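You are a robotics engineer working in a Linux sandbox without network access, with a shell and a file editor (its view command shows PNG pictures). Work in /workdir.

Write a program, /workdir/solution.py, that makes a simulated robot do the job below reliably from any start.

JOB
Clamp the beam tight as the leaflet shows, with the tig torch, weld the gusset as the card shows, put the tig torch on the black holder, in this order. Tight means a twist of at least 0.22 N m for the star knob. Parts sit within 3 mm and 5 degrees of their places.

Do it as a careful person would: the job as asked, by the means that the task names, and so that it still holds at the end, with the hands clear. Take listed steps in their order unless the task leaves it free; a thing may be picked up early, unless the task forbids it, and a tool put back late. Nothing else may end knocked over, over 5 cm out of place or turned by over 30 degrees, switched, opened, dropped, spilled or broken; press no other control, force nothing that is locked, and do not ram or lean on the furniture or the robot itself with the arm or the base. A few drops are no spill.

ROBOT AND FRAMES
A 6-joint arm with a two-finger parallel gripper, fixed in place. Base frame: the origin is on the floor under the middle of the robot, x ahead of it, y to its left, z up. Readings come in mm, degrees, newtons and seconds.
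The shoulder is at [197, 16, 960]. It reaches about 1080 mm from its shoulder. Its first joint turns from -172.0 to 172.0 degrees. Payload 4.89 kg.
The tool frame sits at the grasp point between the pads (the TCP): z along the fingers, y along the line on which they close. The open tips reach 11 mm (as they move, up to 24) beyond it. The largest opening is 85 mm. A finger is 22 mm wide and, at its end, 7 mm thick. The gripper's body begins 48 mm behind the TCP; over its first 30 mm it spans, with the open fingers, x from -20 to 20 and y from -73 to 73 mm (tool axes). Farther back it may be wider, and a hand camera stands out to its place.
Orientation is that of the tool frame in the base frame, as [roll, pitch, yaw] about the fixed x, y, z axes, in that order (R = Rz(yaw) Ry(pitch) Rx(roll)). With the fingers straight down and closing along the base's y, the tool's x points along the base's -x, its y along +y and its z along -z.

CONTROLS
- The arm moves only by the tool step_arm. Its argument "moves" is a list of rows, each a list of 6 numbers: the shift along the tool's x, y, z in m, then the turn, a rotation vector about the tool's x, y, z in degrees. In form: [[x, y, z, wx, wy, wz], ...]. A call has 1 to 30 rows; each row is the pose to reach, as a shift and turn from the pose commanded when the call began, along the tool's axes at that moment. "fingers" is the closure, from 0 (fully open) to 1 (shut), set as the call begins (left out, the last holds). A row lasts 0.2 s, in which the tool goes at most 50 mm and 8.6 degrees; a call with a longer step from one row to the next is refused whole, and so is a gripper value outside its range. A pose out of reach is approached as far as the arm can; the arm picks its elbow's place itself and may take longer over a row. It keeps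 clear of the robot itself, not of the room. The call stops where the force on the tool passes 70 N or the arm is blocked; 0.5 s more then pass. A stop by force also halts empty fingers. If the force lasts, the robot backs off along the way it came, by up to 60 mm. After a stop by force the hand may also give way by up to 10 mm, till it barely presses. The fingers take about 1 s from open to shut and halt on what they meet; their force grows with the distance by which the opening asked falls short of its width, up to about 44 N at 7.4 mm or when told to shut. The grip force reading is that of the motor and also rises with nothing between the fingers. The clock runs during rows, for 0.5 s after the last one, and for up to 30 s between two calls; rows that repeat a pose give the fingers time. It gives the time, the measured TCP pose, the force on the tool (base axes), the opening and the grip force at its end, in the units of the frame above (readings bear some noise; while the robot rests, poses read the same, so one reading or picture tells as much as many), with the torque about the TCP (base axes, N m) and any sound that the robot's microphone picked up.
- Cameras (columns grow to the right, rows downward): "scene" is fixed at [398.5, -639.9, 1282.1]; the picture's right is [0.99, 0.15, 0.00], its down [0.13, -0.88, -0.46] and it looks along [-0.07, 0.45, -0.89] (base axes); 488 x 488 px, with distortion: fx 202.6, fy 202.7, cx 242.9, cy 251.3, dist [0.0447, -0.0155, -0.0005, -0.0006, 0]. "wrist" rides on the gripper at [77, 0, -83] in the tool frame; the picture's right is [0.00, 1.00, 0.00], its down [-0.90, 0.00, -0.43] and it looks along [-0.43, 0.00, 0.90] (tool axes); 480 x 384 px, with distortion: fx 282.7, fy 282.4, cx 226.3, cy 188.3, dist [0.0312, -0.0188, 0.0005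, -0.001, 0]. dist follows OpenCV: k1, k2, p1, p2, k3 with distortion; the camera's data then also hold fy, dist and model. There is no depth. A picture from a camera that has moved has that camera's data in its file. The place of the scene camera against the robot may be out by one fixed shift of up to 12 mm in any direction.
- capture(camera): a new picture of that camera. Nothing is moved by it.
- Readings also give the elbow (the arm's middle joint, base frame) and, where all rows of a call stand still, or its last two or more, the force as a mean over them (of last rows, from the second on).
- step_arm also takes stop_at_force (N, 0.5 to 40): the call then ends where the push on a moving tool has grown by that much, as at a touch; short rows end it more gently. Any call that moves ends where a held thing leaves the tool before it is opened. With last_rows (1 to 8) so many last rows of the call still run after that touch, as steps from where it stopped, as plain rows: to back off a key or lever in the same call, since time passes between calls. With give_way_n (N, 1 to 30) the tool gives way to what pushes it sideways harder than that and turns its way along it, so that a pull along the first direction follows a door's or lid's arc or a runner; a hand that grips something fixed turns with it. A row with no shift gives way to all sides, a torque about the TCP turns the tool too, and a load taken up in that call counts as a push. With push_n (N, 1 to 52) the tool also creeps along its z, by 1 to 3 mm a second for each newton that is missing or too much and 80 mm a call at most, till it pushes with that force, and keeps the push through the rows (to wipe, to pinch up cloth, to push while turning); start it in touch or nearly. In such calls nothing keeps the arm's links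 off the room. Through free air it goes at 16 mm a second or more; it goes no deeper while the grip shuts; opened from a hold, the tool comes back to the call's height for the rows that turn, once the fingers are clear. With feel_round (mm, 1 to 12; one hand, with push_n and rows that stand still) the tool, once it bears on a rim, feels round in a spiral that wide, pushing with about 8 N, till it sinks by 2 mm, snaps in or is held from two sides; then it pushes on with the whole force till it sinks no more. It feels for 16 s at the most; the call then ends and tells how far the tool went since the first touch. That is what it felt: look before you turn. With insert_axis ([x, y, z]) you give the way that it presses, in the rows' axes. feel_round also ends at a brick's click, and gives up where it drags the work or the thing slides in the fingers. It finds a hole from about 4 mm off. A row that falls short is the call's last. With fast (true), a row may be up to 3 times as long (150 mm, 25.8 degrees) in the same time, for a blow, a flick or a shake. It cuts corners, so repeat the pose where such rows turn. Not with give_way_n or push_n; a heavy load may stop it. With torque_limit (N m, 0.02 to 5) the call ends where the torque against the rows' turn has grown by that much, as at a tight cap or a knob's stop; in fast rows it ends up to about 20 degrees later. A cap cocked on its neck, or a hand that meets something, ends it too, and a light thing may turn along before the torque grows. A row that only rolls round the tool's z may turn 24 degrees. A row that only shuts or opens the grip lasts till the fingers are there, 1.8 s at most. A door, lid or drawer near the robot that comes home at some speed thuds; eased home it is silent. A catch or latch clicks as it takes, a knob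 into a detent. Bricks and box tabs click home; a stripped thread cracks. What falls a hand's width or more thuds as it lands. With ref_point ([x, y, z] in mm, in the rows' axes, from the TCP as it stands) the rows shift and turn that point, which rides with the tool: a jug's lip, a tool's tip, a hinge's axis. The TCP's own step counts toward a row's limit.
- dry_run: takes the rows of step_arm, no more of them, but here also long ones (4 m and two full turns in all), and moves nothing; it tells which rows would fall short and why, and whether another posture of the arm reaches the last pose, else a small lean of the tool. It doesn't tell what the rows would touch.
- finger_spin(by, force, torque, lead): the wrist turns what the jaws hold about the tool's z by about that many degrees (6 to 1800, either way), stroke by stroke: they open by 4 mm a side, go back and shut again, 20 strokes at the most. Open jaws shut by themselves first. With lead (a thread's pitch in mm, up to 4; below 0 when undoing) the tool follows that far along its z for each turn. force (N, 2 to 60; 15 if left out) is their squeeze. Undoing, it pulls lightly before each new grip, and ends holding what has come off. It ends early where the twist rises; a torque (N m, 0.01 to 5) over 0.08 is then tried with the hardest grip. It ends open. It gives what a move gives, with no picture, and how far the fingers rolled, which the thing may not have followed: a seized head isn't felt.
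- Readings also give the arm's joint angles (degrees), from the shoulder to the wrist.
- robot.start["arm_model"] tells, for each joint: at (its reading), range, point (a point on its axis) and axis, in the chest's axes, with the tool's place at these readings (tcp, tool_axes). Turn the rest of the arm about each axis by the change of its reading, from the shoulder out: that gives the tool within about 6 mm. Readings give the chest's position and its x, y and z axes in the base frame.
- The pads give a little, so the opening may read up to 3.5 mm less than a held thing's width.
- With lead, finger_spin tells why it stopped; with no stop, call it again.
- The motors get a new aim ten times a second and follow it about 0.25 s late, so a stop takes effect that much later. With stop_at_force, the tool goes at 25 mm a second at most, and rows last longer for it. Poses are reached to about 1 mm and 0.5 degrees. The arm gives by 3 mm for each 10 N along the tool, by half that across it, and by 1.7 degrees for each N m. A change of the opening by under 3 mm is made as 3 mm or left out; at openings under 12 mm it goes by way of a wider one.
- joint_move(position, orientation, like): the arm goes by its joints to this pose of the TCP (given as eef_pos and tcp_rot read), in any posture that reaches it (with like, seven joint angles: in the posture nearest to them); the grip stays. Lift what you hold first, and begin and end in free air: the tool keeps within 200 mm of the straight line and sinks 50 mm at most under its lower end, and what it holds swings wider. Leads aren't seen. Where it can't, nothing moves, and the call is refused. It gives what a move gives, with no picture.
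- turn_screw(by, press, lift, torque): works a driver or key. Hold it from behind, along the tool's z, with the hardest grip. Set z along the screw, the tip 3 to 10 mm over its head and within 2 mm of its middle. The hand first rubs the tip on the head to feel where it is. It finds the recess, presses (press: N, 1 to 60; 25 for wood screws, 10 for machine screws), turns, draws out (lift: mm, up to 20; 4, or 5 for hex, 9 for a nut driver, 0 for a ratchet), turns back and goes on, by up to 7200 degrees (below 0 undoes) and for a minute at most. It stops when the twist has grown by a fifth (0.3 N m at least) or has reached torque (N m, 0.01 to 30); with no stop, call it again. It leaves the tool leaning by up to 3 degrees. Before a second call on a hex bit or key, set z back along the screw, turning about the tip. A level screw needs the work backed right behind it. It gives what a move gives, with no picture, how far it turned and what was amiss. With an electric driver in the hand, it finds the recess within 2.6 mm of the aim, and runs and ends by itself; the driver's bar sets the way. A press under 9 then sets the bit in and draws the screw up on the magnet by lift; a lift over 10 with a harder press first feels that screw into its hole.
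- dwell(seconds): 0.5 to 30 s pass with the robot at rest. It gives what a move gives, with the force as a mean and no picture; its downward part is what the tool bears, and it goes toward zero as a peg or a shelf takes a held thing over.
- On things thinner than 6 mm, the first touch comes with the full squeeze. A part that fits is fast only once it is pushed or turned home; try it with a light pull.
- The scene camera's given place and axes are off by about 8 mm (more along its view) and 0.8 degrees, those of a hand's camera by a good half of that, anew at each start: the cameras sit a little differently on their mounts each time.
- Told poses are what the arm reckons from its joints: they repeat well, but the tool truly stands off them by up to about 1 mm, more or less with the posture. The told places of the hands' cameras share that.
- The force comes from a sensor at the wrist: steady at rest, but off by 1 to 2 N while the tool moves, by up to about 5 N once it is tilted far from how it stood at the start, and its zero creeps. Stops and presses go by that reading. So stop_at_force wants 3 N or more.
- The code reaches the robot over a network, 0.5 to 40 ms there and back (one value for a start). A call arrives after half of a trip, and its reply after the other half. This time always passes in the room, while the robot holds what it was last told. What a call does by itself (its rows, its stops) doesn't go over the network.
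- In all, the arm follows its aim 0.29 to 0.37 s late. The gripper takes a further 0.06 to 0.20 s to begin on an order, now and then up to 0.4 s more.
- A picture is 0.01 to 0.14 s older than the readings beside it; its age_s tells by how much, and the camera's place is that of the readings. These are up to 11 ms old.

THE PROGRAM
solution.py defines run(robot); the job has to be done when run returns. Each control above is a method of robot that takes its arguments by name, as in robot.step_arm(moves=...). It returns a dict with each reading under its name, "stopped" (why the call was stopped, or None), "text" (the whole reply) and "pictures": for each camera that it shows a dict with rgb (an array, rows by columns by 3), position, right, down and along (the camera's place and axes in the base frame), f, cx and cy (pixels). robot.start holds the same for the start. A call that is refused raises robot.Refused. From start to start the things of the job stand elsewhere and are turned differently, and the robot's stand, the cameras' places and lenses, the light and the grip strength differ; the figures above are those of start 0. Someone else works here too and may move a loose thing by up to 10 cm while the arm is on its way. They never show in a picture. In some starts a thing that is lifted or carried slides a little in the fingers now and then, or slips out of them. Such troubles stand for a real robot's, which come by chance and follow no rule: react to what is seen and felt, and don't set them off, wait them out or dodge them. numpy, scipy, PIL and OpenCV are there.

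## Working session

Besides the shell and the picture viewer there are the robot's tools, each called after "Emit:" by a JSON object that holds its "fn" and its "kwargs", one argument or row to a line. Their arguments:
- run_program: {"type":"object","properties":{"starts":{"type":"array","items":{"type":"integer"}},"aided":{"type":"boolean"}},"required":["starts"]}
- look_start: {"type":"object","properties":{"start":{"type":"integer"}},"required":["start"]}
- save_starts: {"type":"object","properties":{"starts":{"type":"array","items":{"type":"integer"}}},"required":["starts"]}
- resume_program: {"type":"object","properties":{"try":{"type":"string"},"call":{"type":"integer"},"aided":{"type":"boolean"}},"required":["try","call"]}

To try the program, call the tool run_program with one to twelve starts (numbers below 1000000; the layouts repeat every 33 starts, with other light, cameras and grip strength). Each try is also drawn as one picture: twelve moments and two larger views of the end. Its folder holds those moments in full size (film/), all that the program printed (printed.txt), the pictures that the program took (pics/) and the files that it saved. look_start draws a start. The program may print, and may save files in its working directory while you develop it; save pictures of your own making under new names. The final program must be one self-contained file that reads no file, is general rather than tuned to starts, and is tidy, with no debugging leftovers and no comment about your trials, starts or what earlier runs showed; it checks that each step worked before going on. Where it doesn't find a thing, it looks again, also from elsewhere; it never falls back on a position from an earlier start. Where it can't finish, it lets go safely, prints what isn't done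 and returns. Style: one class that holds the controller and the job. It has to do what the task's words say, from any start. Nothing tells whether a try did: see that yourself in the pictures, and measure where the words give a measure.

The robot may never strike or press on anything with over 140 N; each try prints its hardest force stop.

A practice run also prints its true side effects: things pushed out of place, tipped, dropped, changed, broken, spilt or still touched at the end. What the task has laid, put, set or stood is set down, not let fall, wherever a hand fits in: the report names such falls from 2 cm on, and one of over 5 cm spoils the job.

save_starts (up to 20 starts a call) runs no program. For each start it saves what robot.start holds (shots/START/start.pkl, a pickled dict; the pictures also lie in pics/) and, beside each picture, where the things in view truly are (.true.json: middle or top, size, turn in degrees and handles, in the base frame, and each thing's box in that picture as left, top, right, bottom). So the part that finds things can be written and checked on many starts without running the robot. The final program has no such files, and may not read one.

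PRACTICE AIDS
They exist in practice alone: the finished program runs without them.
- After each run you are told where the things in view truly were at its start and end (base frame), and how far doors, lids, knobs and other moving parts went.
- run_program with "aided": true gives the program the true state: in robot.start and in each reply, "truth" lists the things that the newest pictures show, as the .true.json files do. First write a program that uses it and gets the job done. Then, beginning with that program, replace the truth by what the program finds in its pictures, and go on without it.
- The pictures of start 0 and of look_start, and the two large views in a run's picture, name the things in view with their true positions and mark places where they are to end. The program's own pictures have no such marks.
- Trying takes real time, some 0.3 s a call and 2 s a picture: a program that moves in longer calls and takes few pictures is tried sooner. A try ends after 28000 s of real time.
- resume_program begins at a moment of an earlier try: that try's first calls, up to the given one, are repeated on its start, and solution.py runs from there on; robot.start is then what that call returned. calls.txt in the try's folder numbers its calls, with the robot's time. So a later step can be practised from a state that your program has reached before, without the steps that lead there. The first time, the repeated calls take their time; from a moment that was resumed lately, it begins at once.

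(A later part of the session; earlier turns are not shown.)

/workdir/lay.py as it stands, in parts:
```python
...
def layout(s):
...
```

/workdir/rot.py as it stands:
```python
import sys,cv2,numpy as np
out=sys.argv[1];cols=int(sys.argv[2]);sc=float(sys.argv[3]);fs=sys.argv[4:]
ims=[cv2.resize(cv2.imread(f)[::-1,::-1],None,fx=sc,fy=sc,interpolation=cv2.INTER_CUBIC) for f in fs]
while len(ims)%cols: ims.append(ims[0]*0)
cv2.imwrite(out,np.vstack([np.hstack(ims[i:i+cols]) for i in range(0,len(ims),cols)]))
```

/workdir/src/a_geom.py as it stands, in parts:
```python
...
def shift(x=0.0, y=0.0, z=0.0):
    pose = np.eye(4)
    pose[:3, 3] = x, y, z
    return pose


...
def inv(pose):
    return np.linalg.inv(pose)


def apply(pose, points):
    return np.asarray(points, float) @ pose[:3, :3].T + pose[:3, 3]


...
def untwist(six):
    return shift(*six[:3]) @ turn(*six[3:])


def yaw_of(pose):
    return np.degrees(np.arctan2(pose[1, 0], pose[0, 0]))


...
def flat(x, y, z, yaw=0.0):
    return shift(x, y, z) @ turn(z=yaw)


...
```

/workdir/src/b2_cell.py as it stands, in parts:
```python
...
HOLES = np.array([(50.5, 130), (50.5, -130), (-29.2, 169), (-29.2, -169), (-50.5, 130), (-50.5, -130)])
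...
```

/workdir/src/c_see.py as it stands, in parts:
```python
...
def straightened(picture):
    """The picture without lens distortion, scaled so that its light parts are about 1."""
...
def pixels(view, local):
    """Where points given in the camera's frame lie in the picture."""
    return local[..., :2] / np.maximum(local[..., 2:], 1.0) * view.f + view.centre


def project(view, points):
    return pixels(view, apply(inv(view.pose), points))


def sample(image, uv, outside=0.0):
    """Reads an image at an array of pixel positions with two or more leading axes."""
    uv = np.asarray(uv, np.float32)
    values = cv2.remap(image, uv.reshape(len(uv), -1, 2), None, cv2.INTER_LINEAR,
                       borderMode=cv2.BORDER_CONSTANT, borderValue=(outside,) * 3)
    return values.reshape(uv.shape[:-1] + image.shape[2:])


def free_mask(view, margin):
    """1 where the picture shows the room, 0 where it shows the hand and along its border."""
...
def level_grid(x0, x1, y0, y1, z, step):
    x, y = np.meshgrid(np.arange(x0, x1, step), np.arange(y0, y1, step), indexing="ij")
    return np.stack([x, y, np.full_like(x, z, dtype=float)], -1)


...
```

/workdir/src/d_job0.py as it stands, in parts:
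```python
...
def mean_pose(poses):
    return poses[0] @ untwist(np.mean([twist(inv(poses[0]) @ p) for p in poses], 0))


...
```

View /workdir/v/a.png

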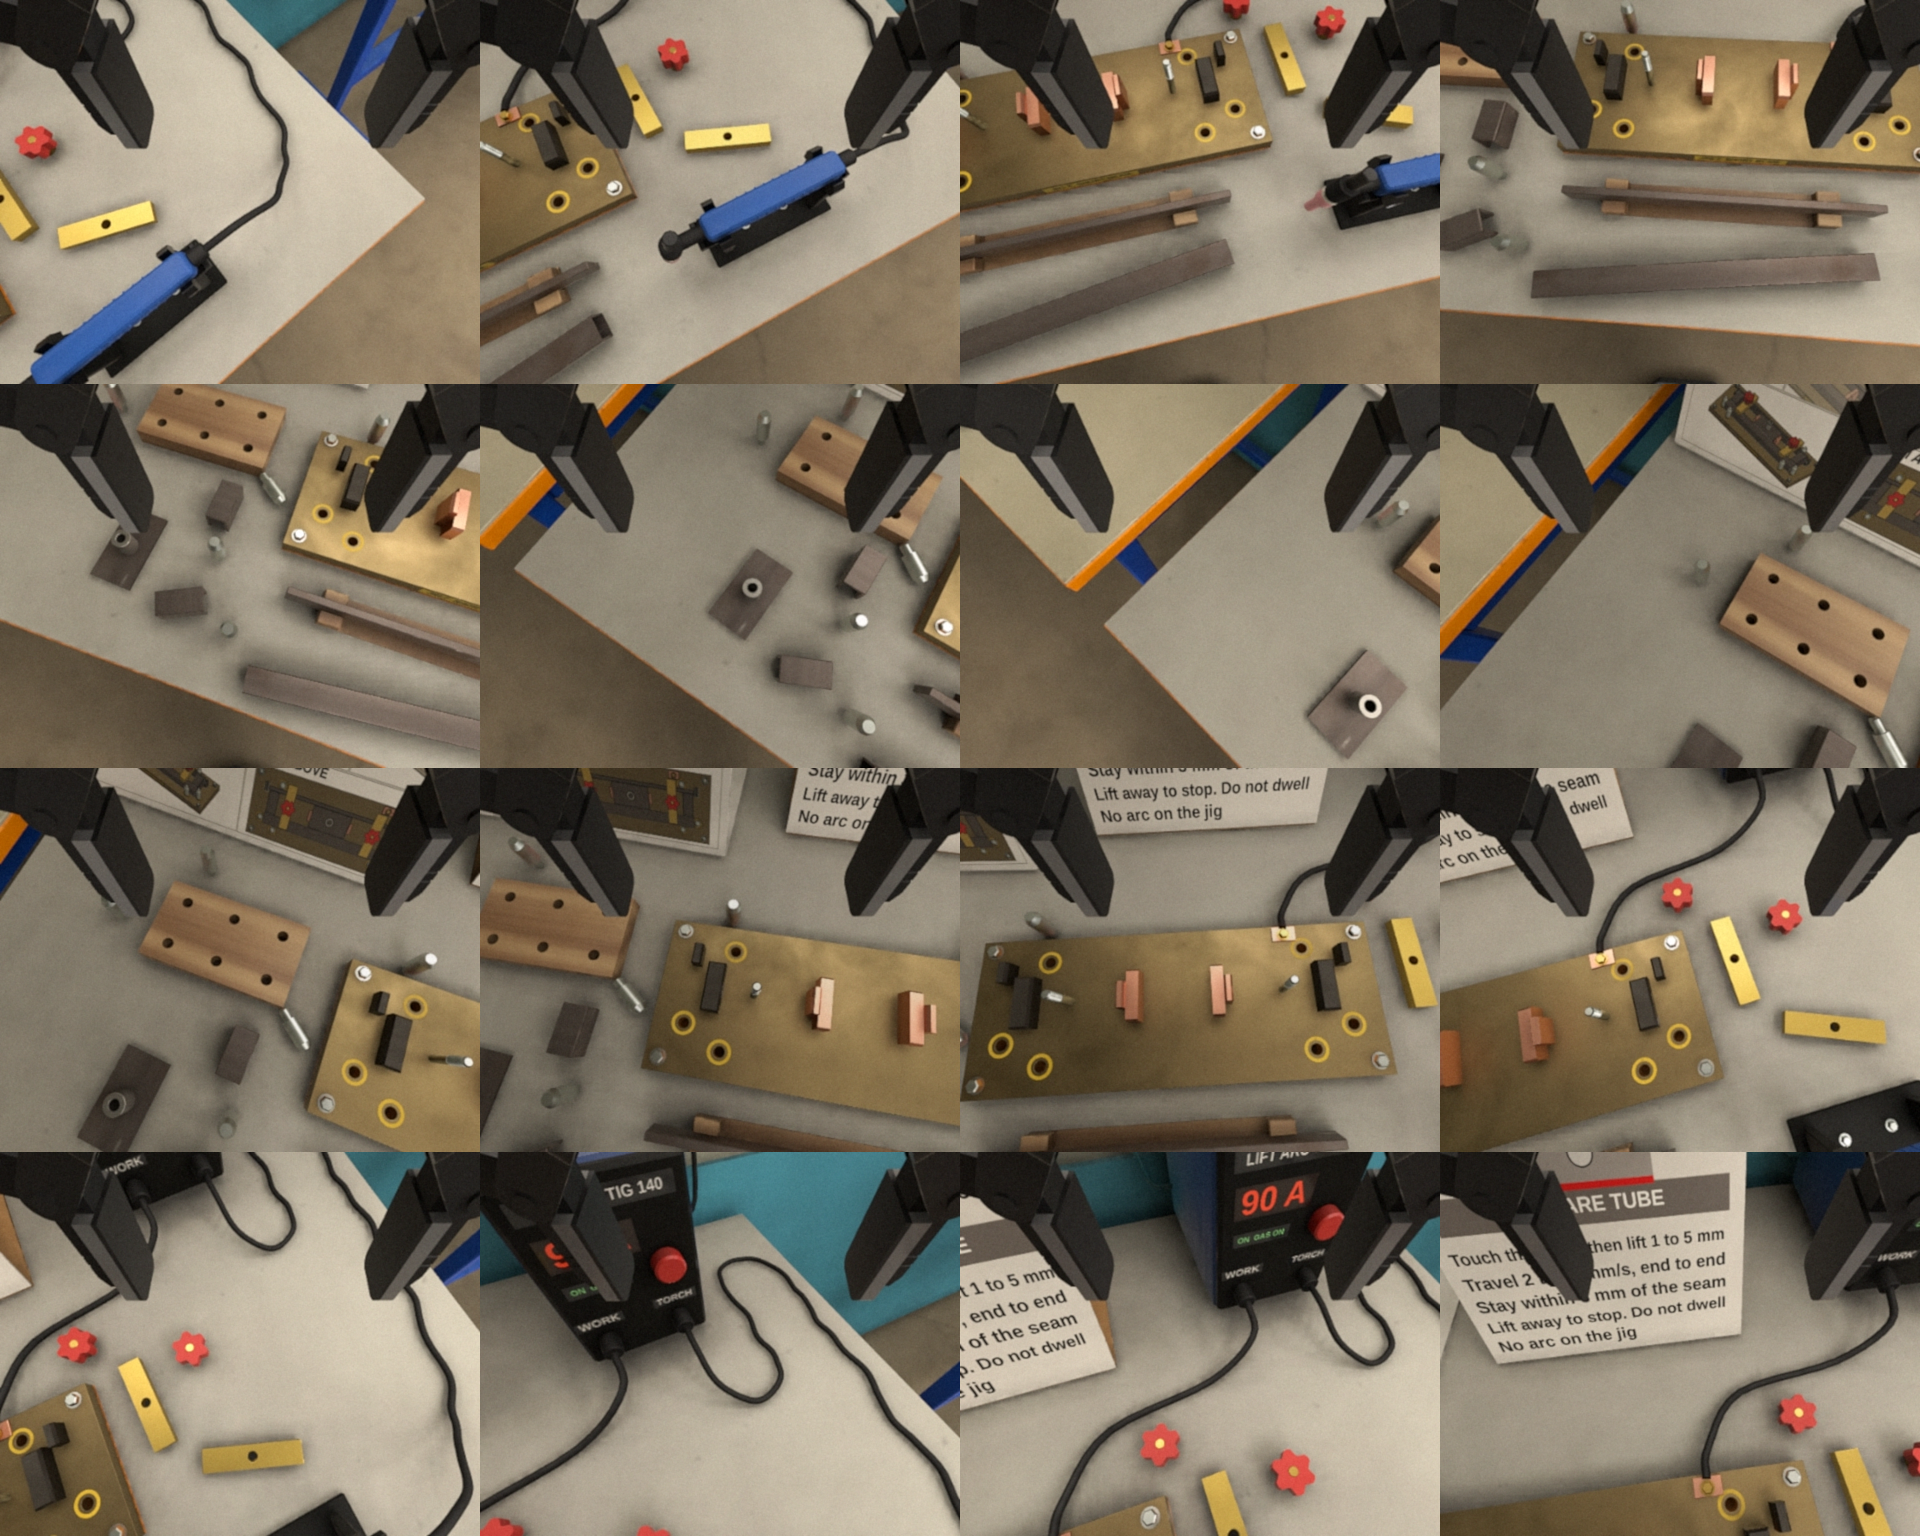

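```bash
cd /workdir && cat > off.py <<'EOF'
# offline helpers: rebuild views from logs
import pickle,glob,sys,numpy as np,cv2
np.set_printoptions(suppress=True,linewidth=200,precision=2)
def load_src(*names):
    g={'__name__':'sol'}
    for n in names: exec(compile(open(f'/workdir/src/{n}.py').read(),n,'exec'),g)
    return g
from lay import layout
LOGS={int(f.split('start')[1].split('/')[0]):f for f in sorted(glob.glob('/workdir/runs/009_start*/log.pkl')+glob.glob('/workdir/runs/010_start*/log.pkl'))}
EOF
cat > t_cal.py <<'EOF'
from off import *
globals().update({k:v for k,v in load_src('a_geom','b_arm','b2_cell','c_see','d_job0').items() if k!='__name__'})
from scipy.optimize import least_squares
def ring_middle(view, point, reach):
    step=0.4
    half=reach+14
    grid=level_grid(point[0]-half,point[0]+half,point[1]-half,point[1]+half,point[2],step)
    uv=project(view,grid)
    level=sample(view.image,uv)
    yellow=level[...,:2].mean(2)-level[...,2]
    radius=np.hypot(*np.mgrid[-34:35,-34:35])*step
    band=(np.abs(radius-9.75)<3.4).astype(np.float32)
    pattern=np.clip((1.65-np.abs(radius-9.75))/0.7,-1,1).astype(np.float32)
    score=np.nan_to_num(cv2.matchTemplate(yellow,pattern,cv2.TM_CCOEFF_NORMED,mask=band),posinf=0,neginf=0)
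    i,j=np.unravel_index(score.argmax(),score.shape)
    if score[i,j]<0.6 or min(i,j,len(score)-1-i,len(score)-1-j)<1: return None
    if sample(view.free,uv[i:i+69,j:j+69])[band>0].min()<0.5: return None
    off=[(c-a)/(4*b-2*a-2*c) for a,b,c in (score[i-1:i+2,j],score[i,j-1:j+2])]
    return project(view,grid[i+34,j+34]+[off[0]*step,off[1]*step,0]),score[i,j]
def mkview(e,frame,corr,mount,margin=3):
    p=e['pic']
    told=shift(*p['position']); told[:3,:3]=Rotation.from_matrix(np.array([p[k] for k in('right','down','along')]).T).as_matrix()
    told=inv(frame)@told
    v=Record(image=straightened(p),f=p['f'],centre=np.array([p['cx'],p['cy']]),pose=told@corr,tool=told@inv(mount),opening=e['reply']['width'])
    v.free=free_mask(v,margin); return v
def toolof(r):
    pose=shift(*r['eef_pos']); pose[:3,:3]=Rotation.from_euler('xyz',r['tcp_rot'],degrees=True).as_matrix(); return pose
def toldof(p):
    told=shift(*p['position']); told[:3,:3]=Rotation.from_matrix(np.array([p[k] for k in('right','down','along')]).T).as_matrix(); return told
if __name__=='__main__':
  out={}
  for s,f in LOGS.items():
    L=pickle.load(open(f,'rb'))
    mount=mean_pose([inv(toolof(e['reply']))@toldof(e['pic']) for e in L])
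    C=[e for e in L if e['tag']=='cal']; frame=C[0]['frame']; corr=np.eye(4)
    x=np.zeros(10)
    split=lambda x:(flat(*x[:4]),untwist(x[4:]))
    spread=np.array([8,8,8,1.5,4,4,5,.5,.5,.5])
    V0=[mkview(e,frame,corr,mount,10) for e in C]
    for reach in(16,3):
        V=[mkview(e,frame@split(x)[0],split(x)[1],mount,10) for e in C]
        obs=[(v0,np.r_[h,0],r[0],r[1]) for v0,v in zip(V0,V) for h in HOLES for r in[ring_middle(v,np.r_[h,0],reach)] if r]
        def res(x):
            J,K=split(x)
            return np.r_[np.concatenate([pixels(v,apply(inv(v.pose@K)@J,h))-uv for v,h,uv,_ in obs])/0.3,x/spread]
        sol=least_squares(res,x,loss='soft_l1'); x=sol.x
    O,a,R,T=layout(s)
    F=frame@split(x)[0]
    cov=np.linalg.inv(sol.jac.T@sol.jac)
    print(s,len(C),len(obs),'rms px',(np.std(sol.fun[:-10])*.3).round(2),'minsc',round(min(o[3] for o in obs),2),'jig err',np.r_[(F[:2,3]-O)@R,F[2,3]-758,yaw_of(F)-np.degrees(a)],'he',x[4:],'sd',np.sqrt(np.diag(cov))[[0,2,4,5,6]])
    out[s]=(F,split(x)[1],mount)
  pickle.dump(out,open('cal.pkl','wb'))
EOF
python3 t_cal.py
```

```text
2 6 19 rms px 0.2 minsc 0.88 jig err [-0.34 -0.96 -0.54  0.02] he [ 1.88 -4.95 -0.23  0.1   0.27 -0.61] sd [0.06 0.35 0.7  0.37 0.4 ]
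31 6 17 rms px 0.17 minsc 0.85 jig err [-1.83 -1.27 -0.88 -0.01] he [ 4.25  5.26 -3.06 -0.24  0.14 -0.18] sd [0.06 0.46 1.09 1.68 0.47]
0 6 17 rms px 0.12 minsc 0.86 jig err [ 0.54 -0.58  1.06 -0.06] he [-1.33  0.58  4.44 -0.06  0.28  0.14] sd [0.06 0.39 1.03 1.45 0.39]
10 6 17 rms px 0.12 minsc 0.89 jig err [-0.09 -0.34 -0.45  0.01] he [ 0.86  2.31  5.65 -0.2   0.66 -0.03] sd [0.06 0.42 1.06 1.54 0.44]
11 6 17 rms px 0.2 minsc 0.85 jig err [-0.74 -0.6   0.98  0.01] he [ -1.56   0.28 -10.84  -0.09  -0.65  -0.36] sd [0.07 0.42 1.28 1.4  0.43]
13 6 17 rms px 0.17 minsc 0.85 jig err [-0.41 -0.32 -0.74  0.07] he [-2.66 -3.51 -0.62  0.18  0.37 -0.11] sd [0.06 0.48 1.34 1.6  0.43]
17 6 18 rms px 0.15 minsc 0.62 jig err [-0.65 -0.45  0.33 -0.01] he [ 0.2   5.33  6.47  0.09  0.07 -0.59] sd [0.06 0.36 1.03 1.05 0.43]
20 6 17 rms px 0.14 minsc 0.87 jig err [ 0.4  -0.45  0.14  0.03] he [ 2.91  1.79 -4.81 -0.16  0.05 -0.55] sd [0.06 0.41 1.09 1.5  0.42]
21 6 20 rms px 0.18 minsc 0.87 jig err [-1.62 -1.88 -0.69 -0.02] he [ 3.33 -2.86  2.82  0.14 -0.29  0.11] sd [0.06 0.44 0.87 0.44 0.44]
24 6 17 rms px 0.14 minsc 0.87 jig err [-0.5  -1.08  0.08 -0.04] he [ 1.5   4.29 -0.93 -0.03  0.07 -0.27] sd [0.07 0.41 1.07 1.51 0.41]
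30 6 17 rms px 0.12 minsc 0.89 jig err [ 0.01  0.12 -0.04  0.05] he [ 2.42  1.15 -9.99  0.17  0.27 -0.55] sd [0.06 0.43 1.08 1.47 0.43]
34 6 17 rms px 0.17 minsc 0.86 jig err [-2.02 -0.75 -0.51  0.09] he [-1.58 -0.65 -7.37 -0.16  0.76  0.06] sd [0.06 0.41 1.36 1.49 0.41]
36 6 17 rms px 0.17 minsc 0.8 jig err [-1.74 -0.73 -0.37 -0.06] he [-1.78  2.1   1.35  0.07 -0.23  0.19] sd [0.06 0.41 1.01 1.46 0.4 ]
37 6 17 rms px 0.17 minsc 0.87 jig err [-0.91 -1.18 -0.74  0.08] he [-3.39 -0.15  3.79  0.09  0.36 -0.74] sd [0.07 0.4  1.13 1.46 0.42]
```

```bash
cd /workdir && ls runs/005_start1/pics/*wrist.png | cat -n | tail -14; python3 rot.py v/a.png 4 1.0 $(ls runs/005_start1/pics/*wrist.png | tail -n +13)
```

```text
    13	runs/005_start1/pics/031_wrist.png
    14	runs/005_start1/pics/033_wrist.png
    15	runs/005_start1/pics/035_wrist.png
    16	runs/005_start1/pics/038_wrist.png
    17	runs/005_start1/pics/040_wrist.png
    18	runs/005_start1/pics/042_wrist.png
    19	runs/005_start1/pics/045_wrist.png
    20	runs/005_start1/pics/047_wrist.png
    21	runs/005_start1/pics/049_wrist.png
    22	runs/005_start1/pics/052_wrist.png
    23	runs/005_start1/pics/054_wrist.png
    24	runs/005_start1/pics/056_wrist.png
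    25	runs/005_start1/pics/059_wrist.png
    26	runs/005_start1/pics/061_wrist.png
```

View /workdir/v/a.png

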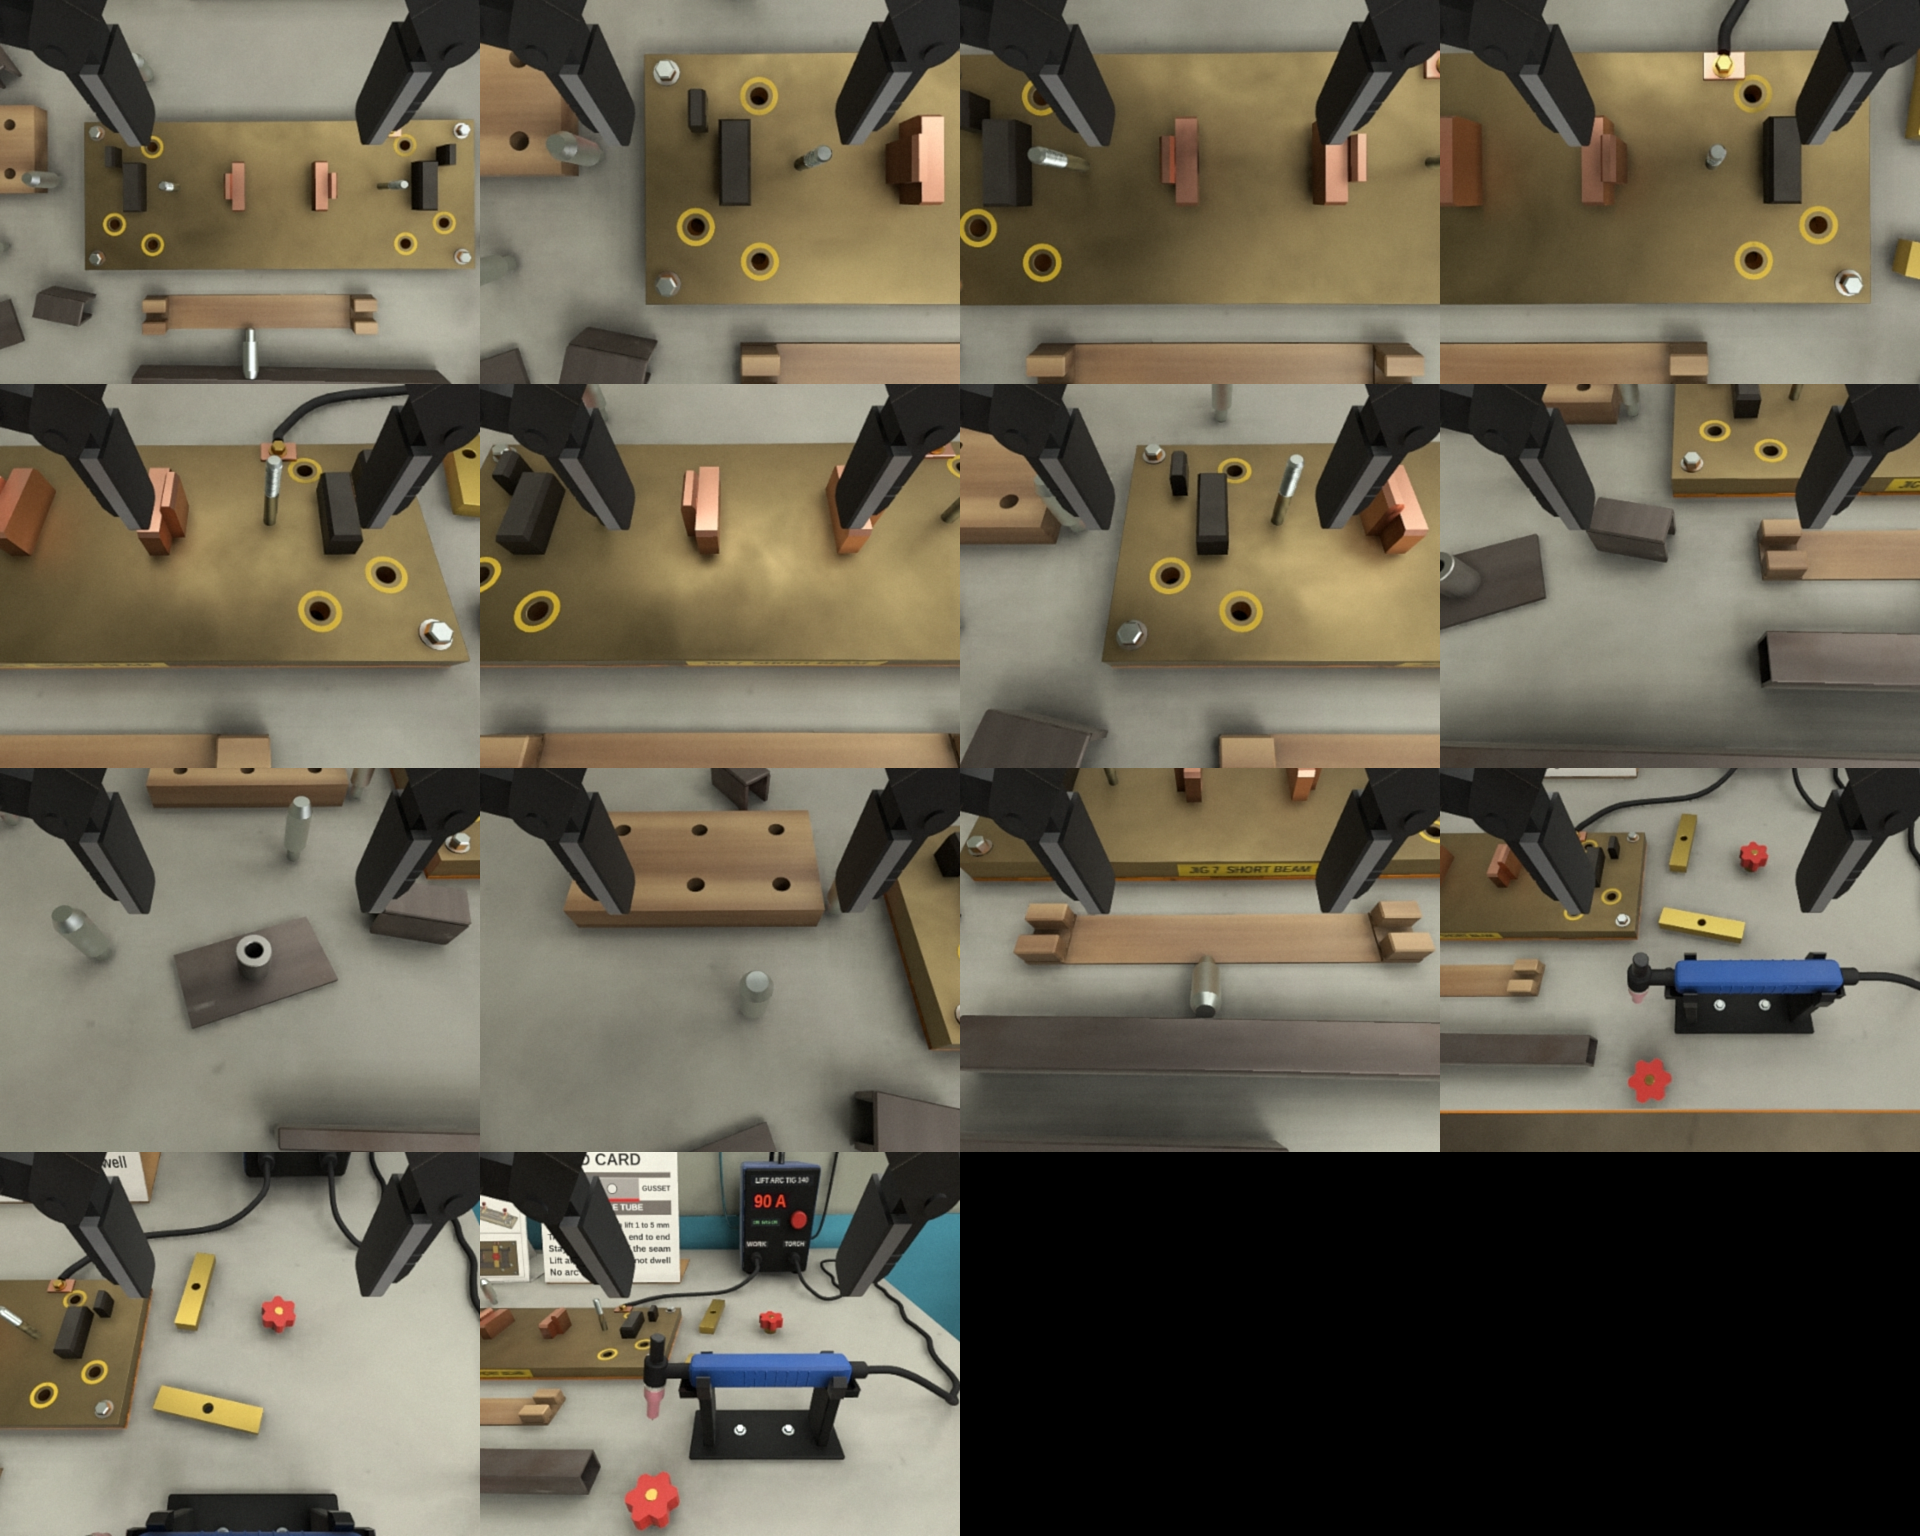

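```bash
cd /workdir && cat > views.py <<'EOF'
from t_cal import *
CAL=pickle.load(open('/workdir/cal.pkl','rb'))
def views_of(s,tags=('find','cal','survey')):
    F,K,mount=CAL[s]
    return [mkview(e,F,K,mount) for e in pickle.load(open(LOGS[s],'rb')) if e['tag'] in tags]
def truth_of(s):
    O,a,R,T=layout(s); F=CAL[s][0]; out=[]
    for t in T:
        t=dict(t); t['p']=apply(inv(F),t['centre']); t['a']=t['yaw']-yaw_of(F); out.append(t)
    return out
def ortho(V,x0,x1,y0,y1,z,step):
    g=level_grid(x0,x1,y0,y1,z,step); acc=np.zeros(g.shape,np.float32); W=np.zeros(g.shape[:2],np.float32)+1e-20
    for v in V:
        uv=project(v,g); d=v.pose[:3,3]-g; dist=np.linalg.norm(d,axis=2)
        w=sample(v.free,uv)*(d[...,2]/dist)**30*(200/dist)**4
        acc+=sample(v.image,uv)*w[...,None]; W+=w
    return (np.clip(acc/W[...,None]*190,0,255).astype(np.uint8))[::-1,::-1,::-1].copy()
if __name__=='__main__':
    ims=[]
    for s in LOGS:
        im=ortho(views_of(s),-290,330,-560,640,0,2.0); cv2.putText(im,str(s),(5,20),0,.7,(0,0,255),2); ims.append(im)
    ims.append(np.median(ims,0).astype(np.uint8))
    cv2.imwrite('v/a.png',np.vstack([np.hstack(ims[i:i+3]) for i in range(0,15,3)]))
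EOF
python3 views.py
```

```text
(no output)
```

View /workdir/v/a.png

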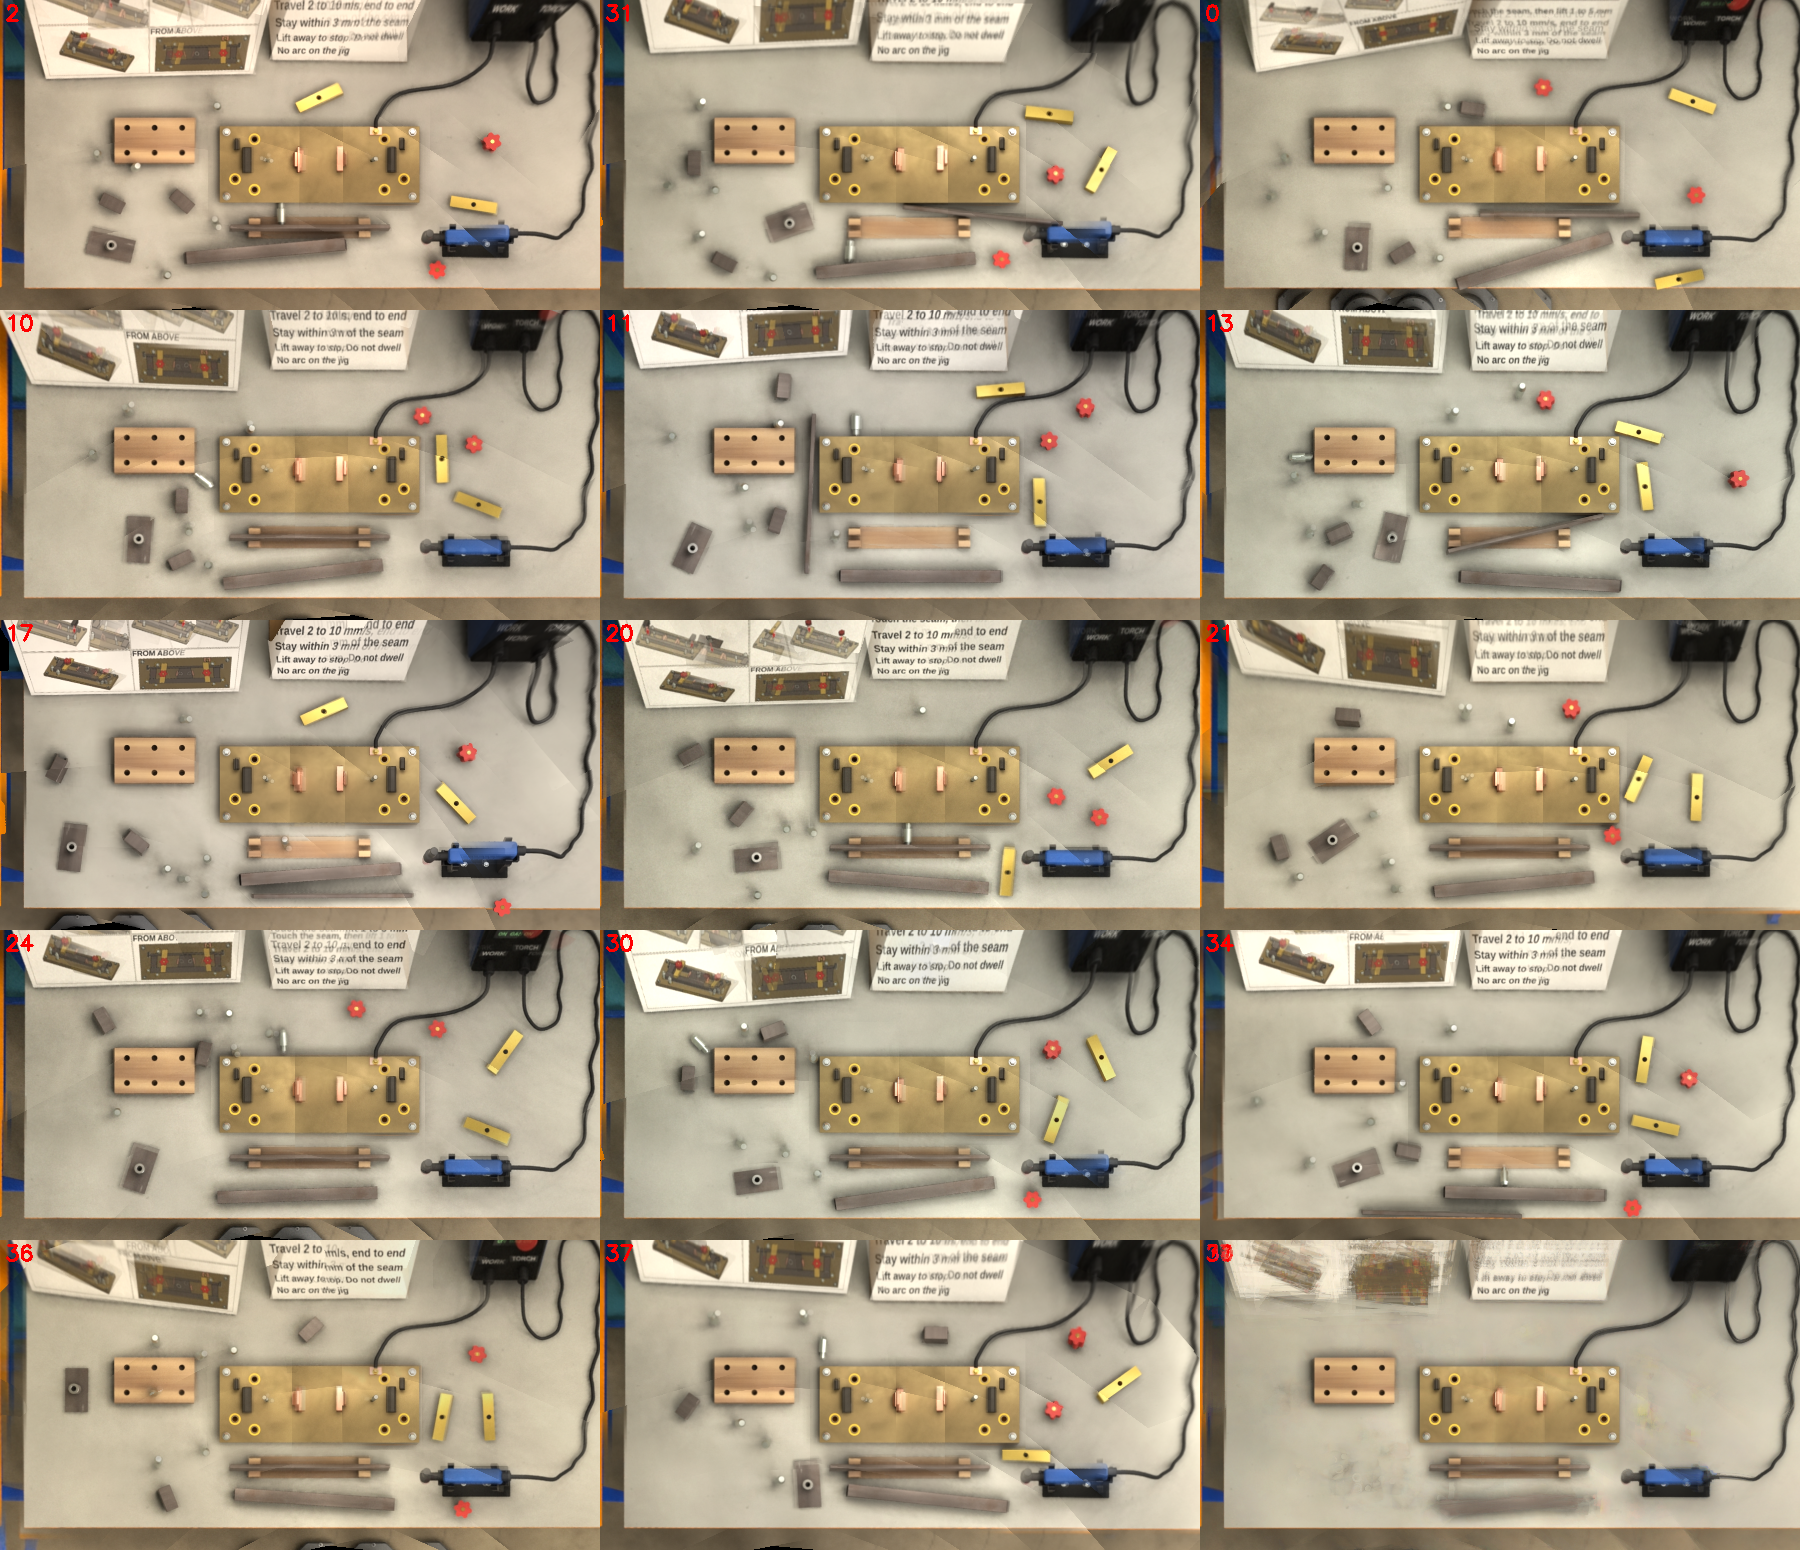

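```bash
cd /workdir && cat > t3.py <<'EOF'
from views import *
for s in LOGS:
    im=ortho(views_of(s),-290,330,-560,640,-18,1.0) if s==0 else None
ims=[ortho(views_of(s),-260,-70,-420,180,z,0.35) for z in(-3,) for s in (11,34,17)]
ims.append(np.median([ortho(views_of(s),-20,110,-420+600,180+600,1,0.35) for s in (11,34,17,0,2)],0).astype(np.uint8))
cv2.imwrite('v/a.png',np.vstack(ims))
import json
for s in range(3):
  for c in('scene','wrist'):
    for t in json.load(open(f'shots/{s}/pics/000_{c}.true.json'))['things']:
        if t['name'] not in('locating pin','clamp strap','star knob','channel rib'): print(s,t)
EOF
python3 t3.py; cat runs/010_start20/printed.txt | head -20
```

```text
0 {'name': 'short square tube', 'centre': [359.0, -279.0, 752.0], 'size': [320.0, 25.0, 25.0], 'yaw': -73.0, 'tilt': 0, 'foot_top_z': [740.0, 765.0], 'box': [234, 181, 260, 274]}
0 {'name': 'flat bar', 'centre': [451.0, -330.0, 752.0], 'size': [320.0, 8.0, 25.0], 'yaw': 90.0, 'tilt': 0, 'foot_top_z': [740.0, 765.0], 'box': [268, 196, 281, 297]}
0 {'name': 'gusset', 'centre': [385.0, 75.0, 753.0], 'size': [90.0, 48.0, 26.0], 'yaw': 178.0, 'tilt': 0, 'foot_top_z': [740.0, 766.0], 'box': [251, 141, 277, 155]}
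0 {'name': 'tig torch', 'centre': [395.0, -547.0, 805.0], 'size': [181.0, 22.0, 91.0], 'yaw': -90.0, 'tilt': 0, 'foot_top_z': [760.0, 851.0], 'handles': [[395.0, -562.0, 818.0]], 'box': [234, 272, 254, 361]}
0 {'name': 'short square tube', 'centre': [359.0, -279.0, 752.0], 'size': [320.0, 25.0, 25.0], 'yaw': -73.0, 'tilt': 0, 'foot_top_z': [740.0, 765.0], 'box': [306, 161, 484, 229]}
0 {'name': 'flat bar', 'centre': [451.0, -330.0, 752.0], 'size': [320.0, 8.0, 25.0], 'yaw': 90.0, 'tilt': 0, 'foot_top_z': [740.0, 765.0], 'box': [270, 235, 482, 249]}
0 {'name': 'gusset', 'centre': [385.0, 75.0, 753.0], 'size': [90.0, 48.0, 26.0], 'yaw': 178.0, 'tilt': 0, 'foot_top_z': [740.0, 766.0]}
0 {'name': 'tig torch', 'centre': [395.0, -547.0, 805.0], 'size': [181.0, 22.0, 91.0], 'yaw': -90.0, 'tilt': 0, 'foot_top_z': [760.0, 851.0], 'handles': [[395.0, -562.0, 818.0]], 'box': [160, 213, 301, 257]}
1 {'name': 'short square tube', 'centre': [553.0, -211.0, 752.0], 'size': [320.0, 25.0, 25.0], 'yaw': -91.0, 'tilt': 0, 'foot_top_z': [740.0, 765.0], 'box': [210, 232, 252, 303]}
1 {'name': 'flat bar', 'centre': [512.0, -44.0, 752.0], 'size': [320.0, 8.0, 25.0], 'yaw': 89.0, 'tilt': 0, 'foot_top_z': [740.0, 765.0], 'box': [191, 213, 217, 269]}
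1 {'name': 'gusset', 'centre': [603.0, 125.0, 753.0], 'size': [90.0, 48.0, 26.0], 'yaw': 109.0, 'tilt': 0, 'foot_top_z': [740.0, 766.0], 'box': [200, 205, 220, 218]}
1 {'name': 'tig torch', 'centre': [595.0, -497.0, 805.0], 'size': [181.0, 22.0, 91.0], 'yaw': -90.0, 'tilt': 0, 'foot_top_z': [760.0, 851.0], 'handles': [[595.0, -512.0, 818.0]], 'box': [268, 289, 319, 362]}
1 {'name': 'short square tube', 'centre': [553.0, -211.0, 752.0], 'size': [320.0, 25.0, 25.0], 'yaw': -91.0, 'tilt': 0, 'foot_top_z': [740.0, 765.0], 'box': [-33, 35, 176, 63]}
1 {'name': 'flat bar', 'centre': [512.0, -44.0, 752.0], 'size': [320.0, 8.0, 25.0], 'yaw': 89.0, 'tilt': 0, 'foot_top_z': [740.0, 765.0], 'box': [36, 2, 310, 20]}
1 {'name': 'gusset', 'centre': [603.0, 125.0, 753.0], 'size': [90.0, 48.0, 26.0], 'yaw': 109.0, 'tilt': 0, 'foot_top_z': [740.0, 766.0], 'box': [269, 60, 340, 117]}
1 {'name': 'tig torch', 'centre': [595.0, -497.0, 805.0], 'size': [181.0, 22.0, 91.0], 'yaw': -90.0, 'tilt': 0, 'foot_top_z': [760.0, 851.0], 'handles': [[595.0, -512.0, 818.0]]}
2 {'name': 'short square tube', 'centre': [578.0, -192.0, 752.0], 'size': [320.0, 25.0, 25.0], 'yaw': -85.0, 'tilt': 0, 'foot_top_z': [740.0, 765.0], 'box': [191, 213, 246, 272]}
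2 {'name': 'flat bar', 'centre': [625.0, -280.0, 756.0], 'size': [320.0, 8.0, 25.0], 'yaw': -90.0, 'tilt': 0, 'foot_top_z': [744.0, 769.0], 'box': [218, 220, 269, 285]}
2 {'name': 'gusset', 'centre': [589.0, 118.0, 753.0], 'size': [90.0, 48.0, 26.0], 'yaw': -104.0, 'tilt': 0, 'foot_top_z': [740.0, 766.0], 'box': [180, 189, 194, 203]}
2 {'name': 'tig torch', 'centre': [595.0, -597.0, 805.0], 'size': [181.0, 22.0, 91.0], 'yaw': -90.0, 'tilt': 0, 'foot_top_z': [760.0, 851.0], 'handles': [[595.0, -612.0, 818.0]], 'box': [273, 297, 335, 370]}
2 {'name': 'short square tube', 'centre': [578.0, -192.0, 752.0], 'size': [320.0, 25.0, 25.0], 'yaw': -85.0, 'tilt': 0, 'foot_top_z': [740.0, 765.0], 'box': [-33, 123, 127, 159]}
2 {'name': 'flat bar', 'centre': [625.0, -280.0, 756.0], 'size': [320.0, 8.0, 25.0], 'yaw': -90.0, 'tilt': 0, 'foot_top_z': [744.0, 769.0], 'box': [-33, 174, 66, 187]}
2 {'name': 'gusset', 'centre': [589.0, 118.0, 753.0], 'size': [90.0, 48.0, 26.0], 'yaw': -104.0, 'tilt': 0, 'foot_top_z': [740.0, 766.0], 'box': [204, 127, 279, 177]}
2 {'name': 'tig torch', 'centre': [595.0, -597.0, 805.0], 'size': [181.0, 22.0, 91.0], 'yaw': -90.0, 'tilt': 0, 'foot_top_z': [760.0, 851.0], 'handles': [[595.0, -612.0, 818.0]]}
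jig 3 [ 702.7 -201.8  752.1    0.     0.    -0.4]
jig 6 [ 701.4 -202.1  752.9    0.     0.    -0.6]
calib [ 0.85  1.96  8.22  0.11  3.42  4.22 -9.51  0.22 -0.38 -0.51] 0.4987920719297179
```

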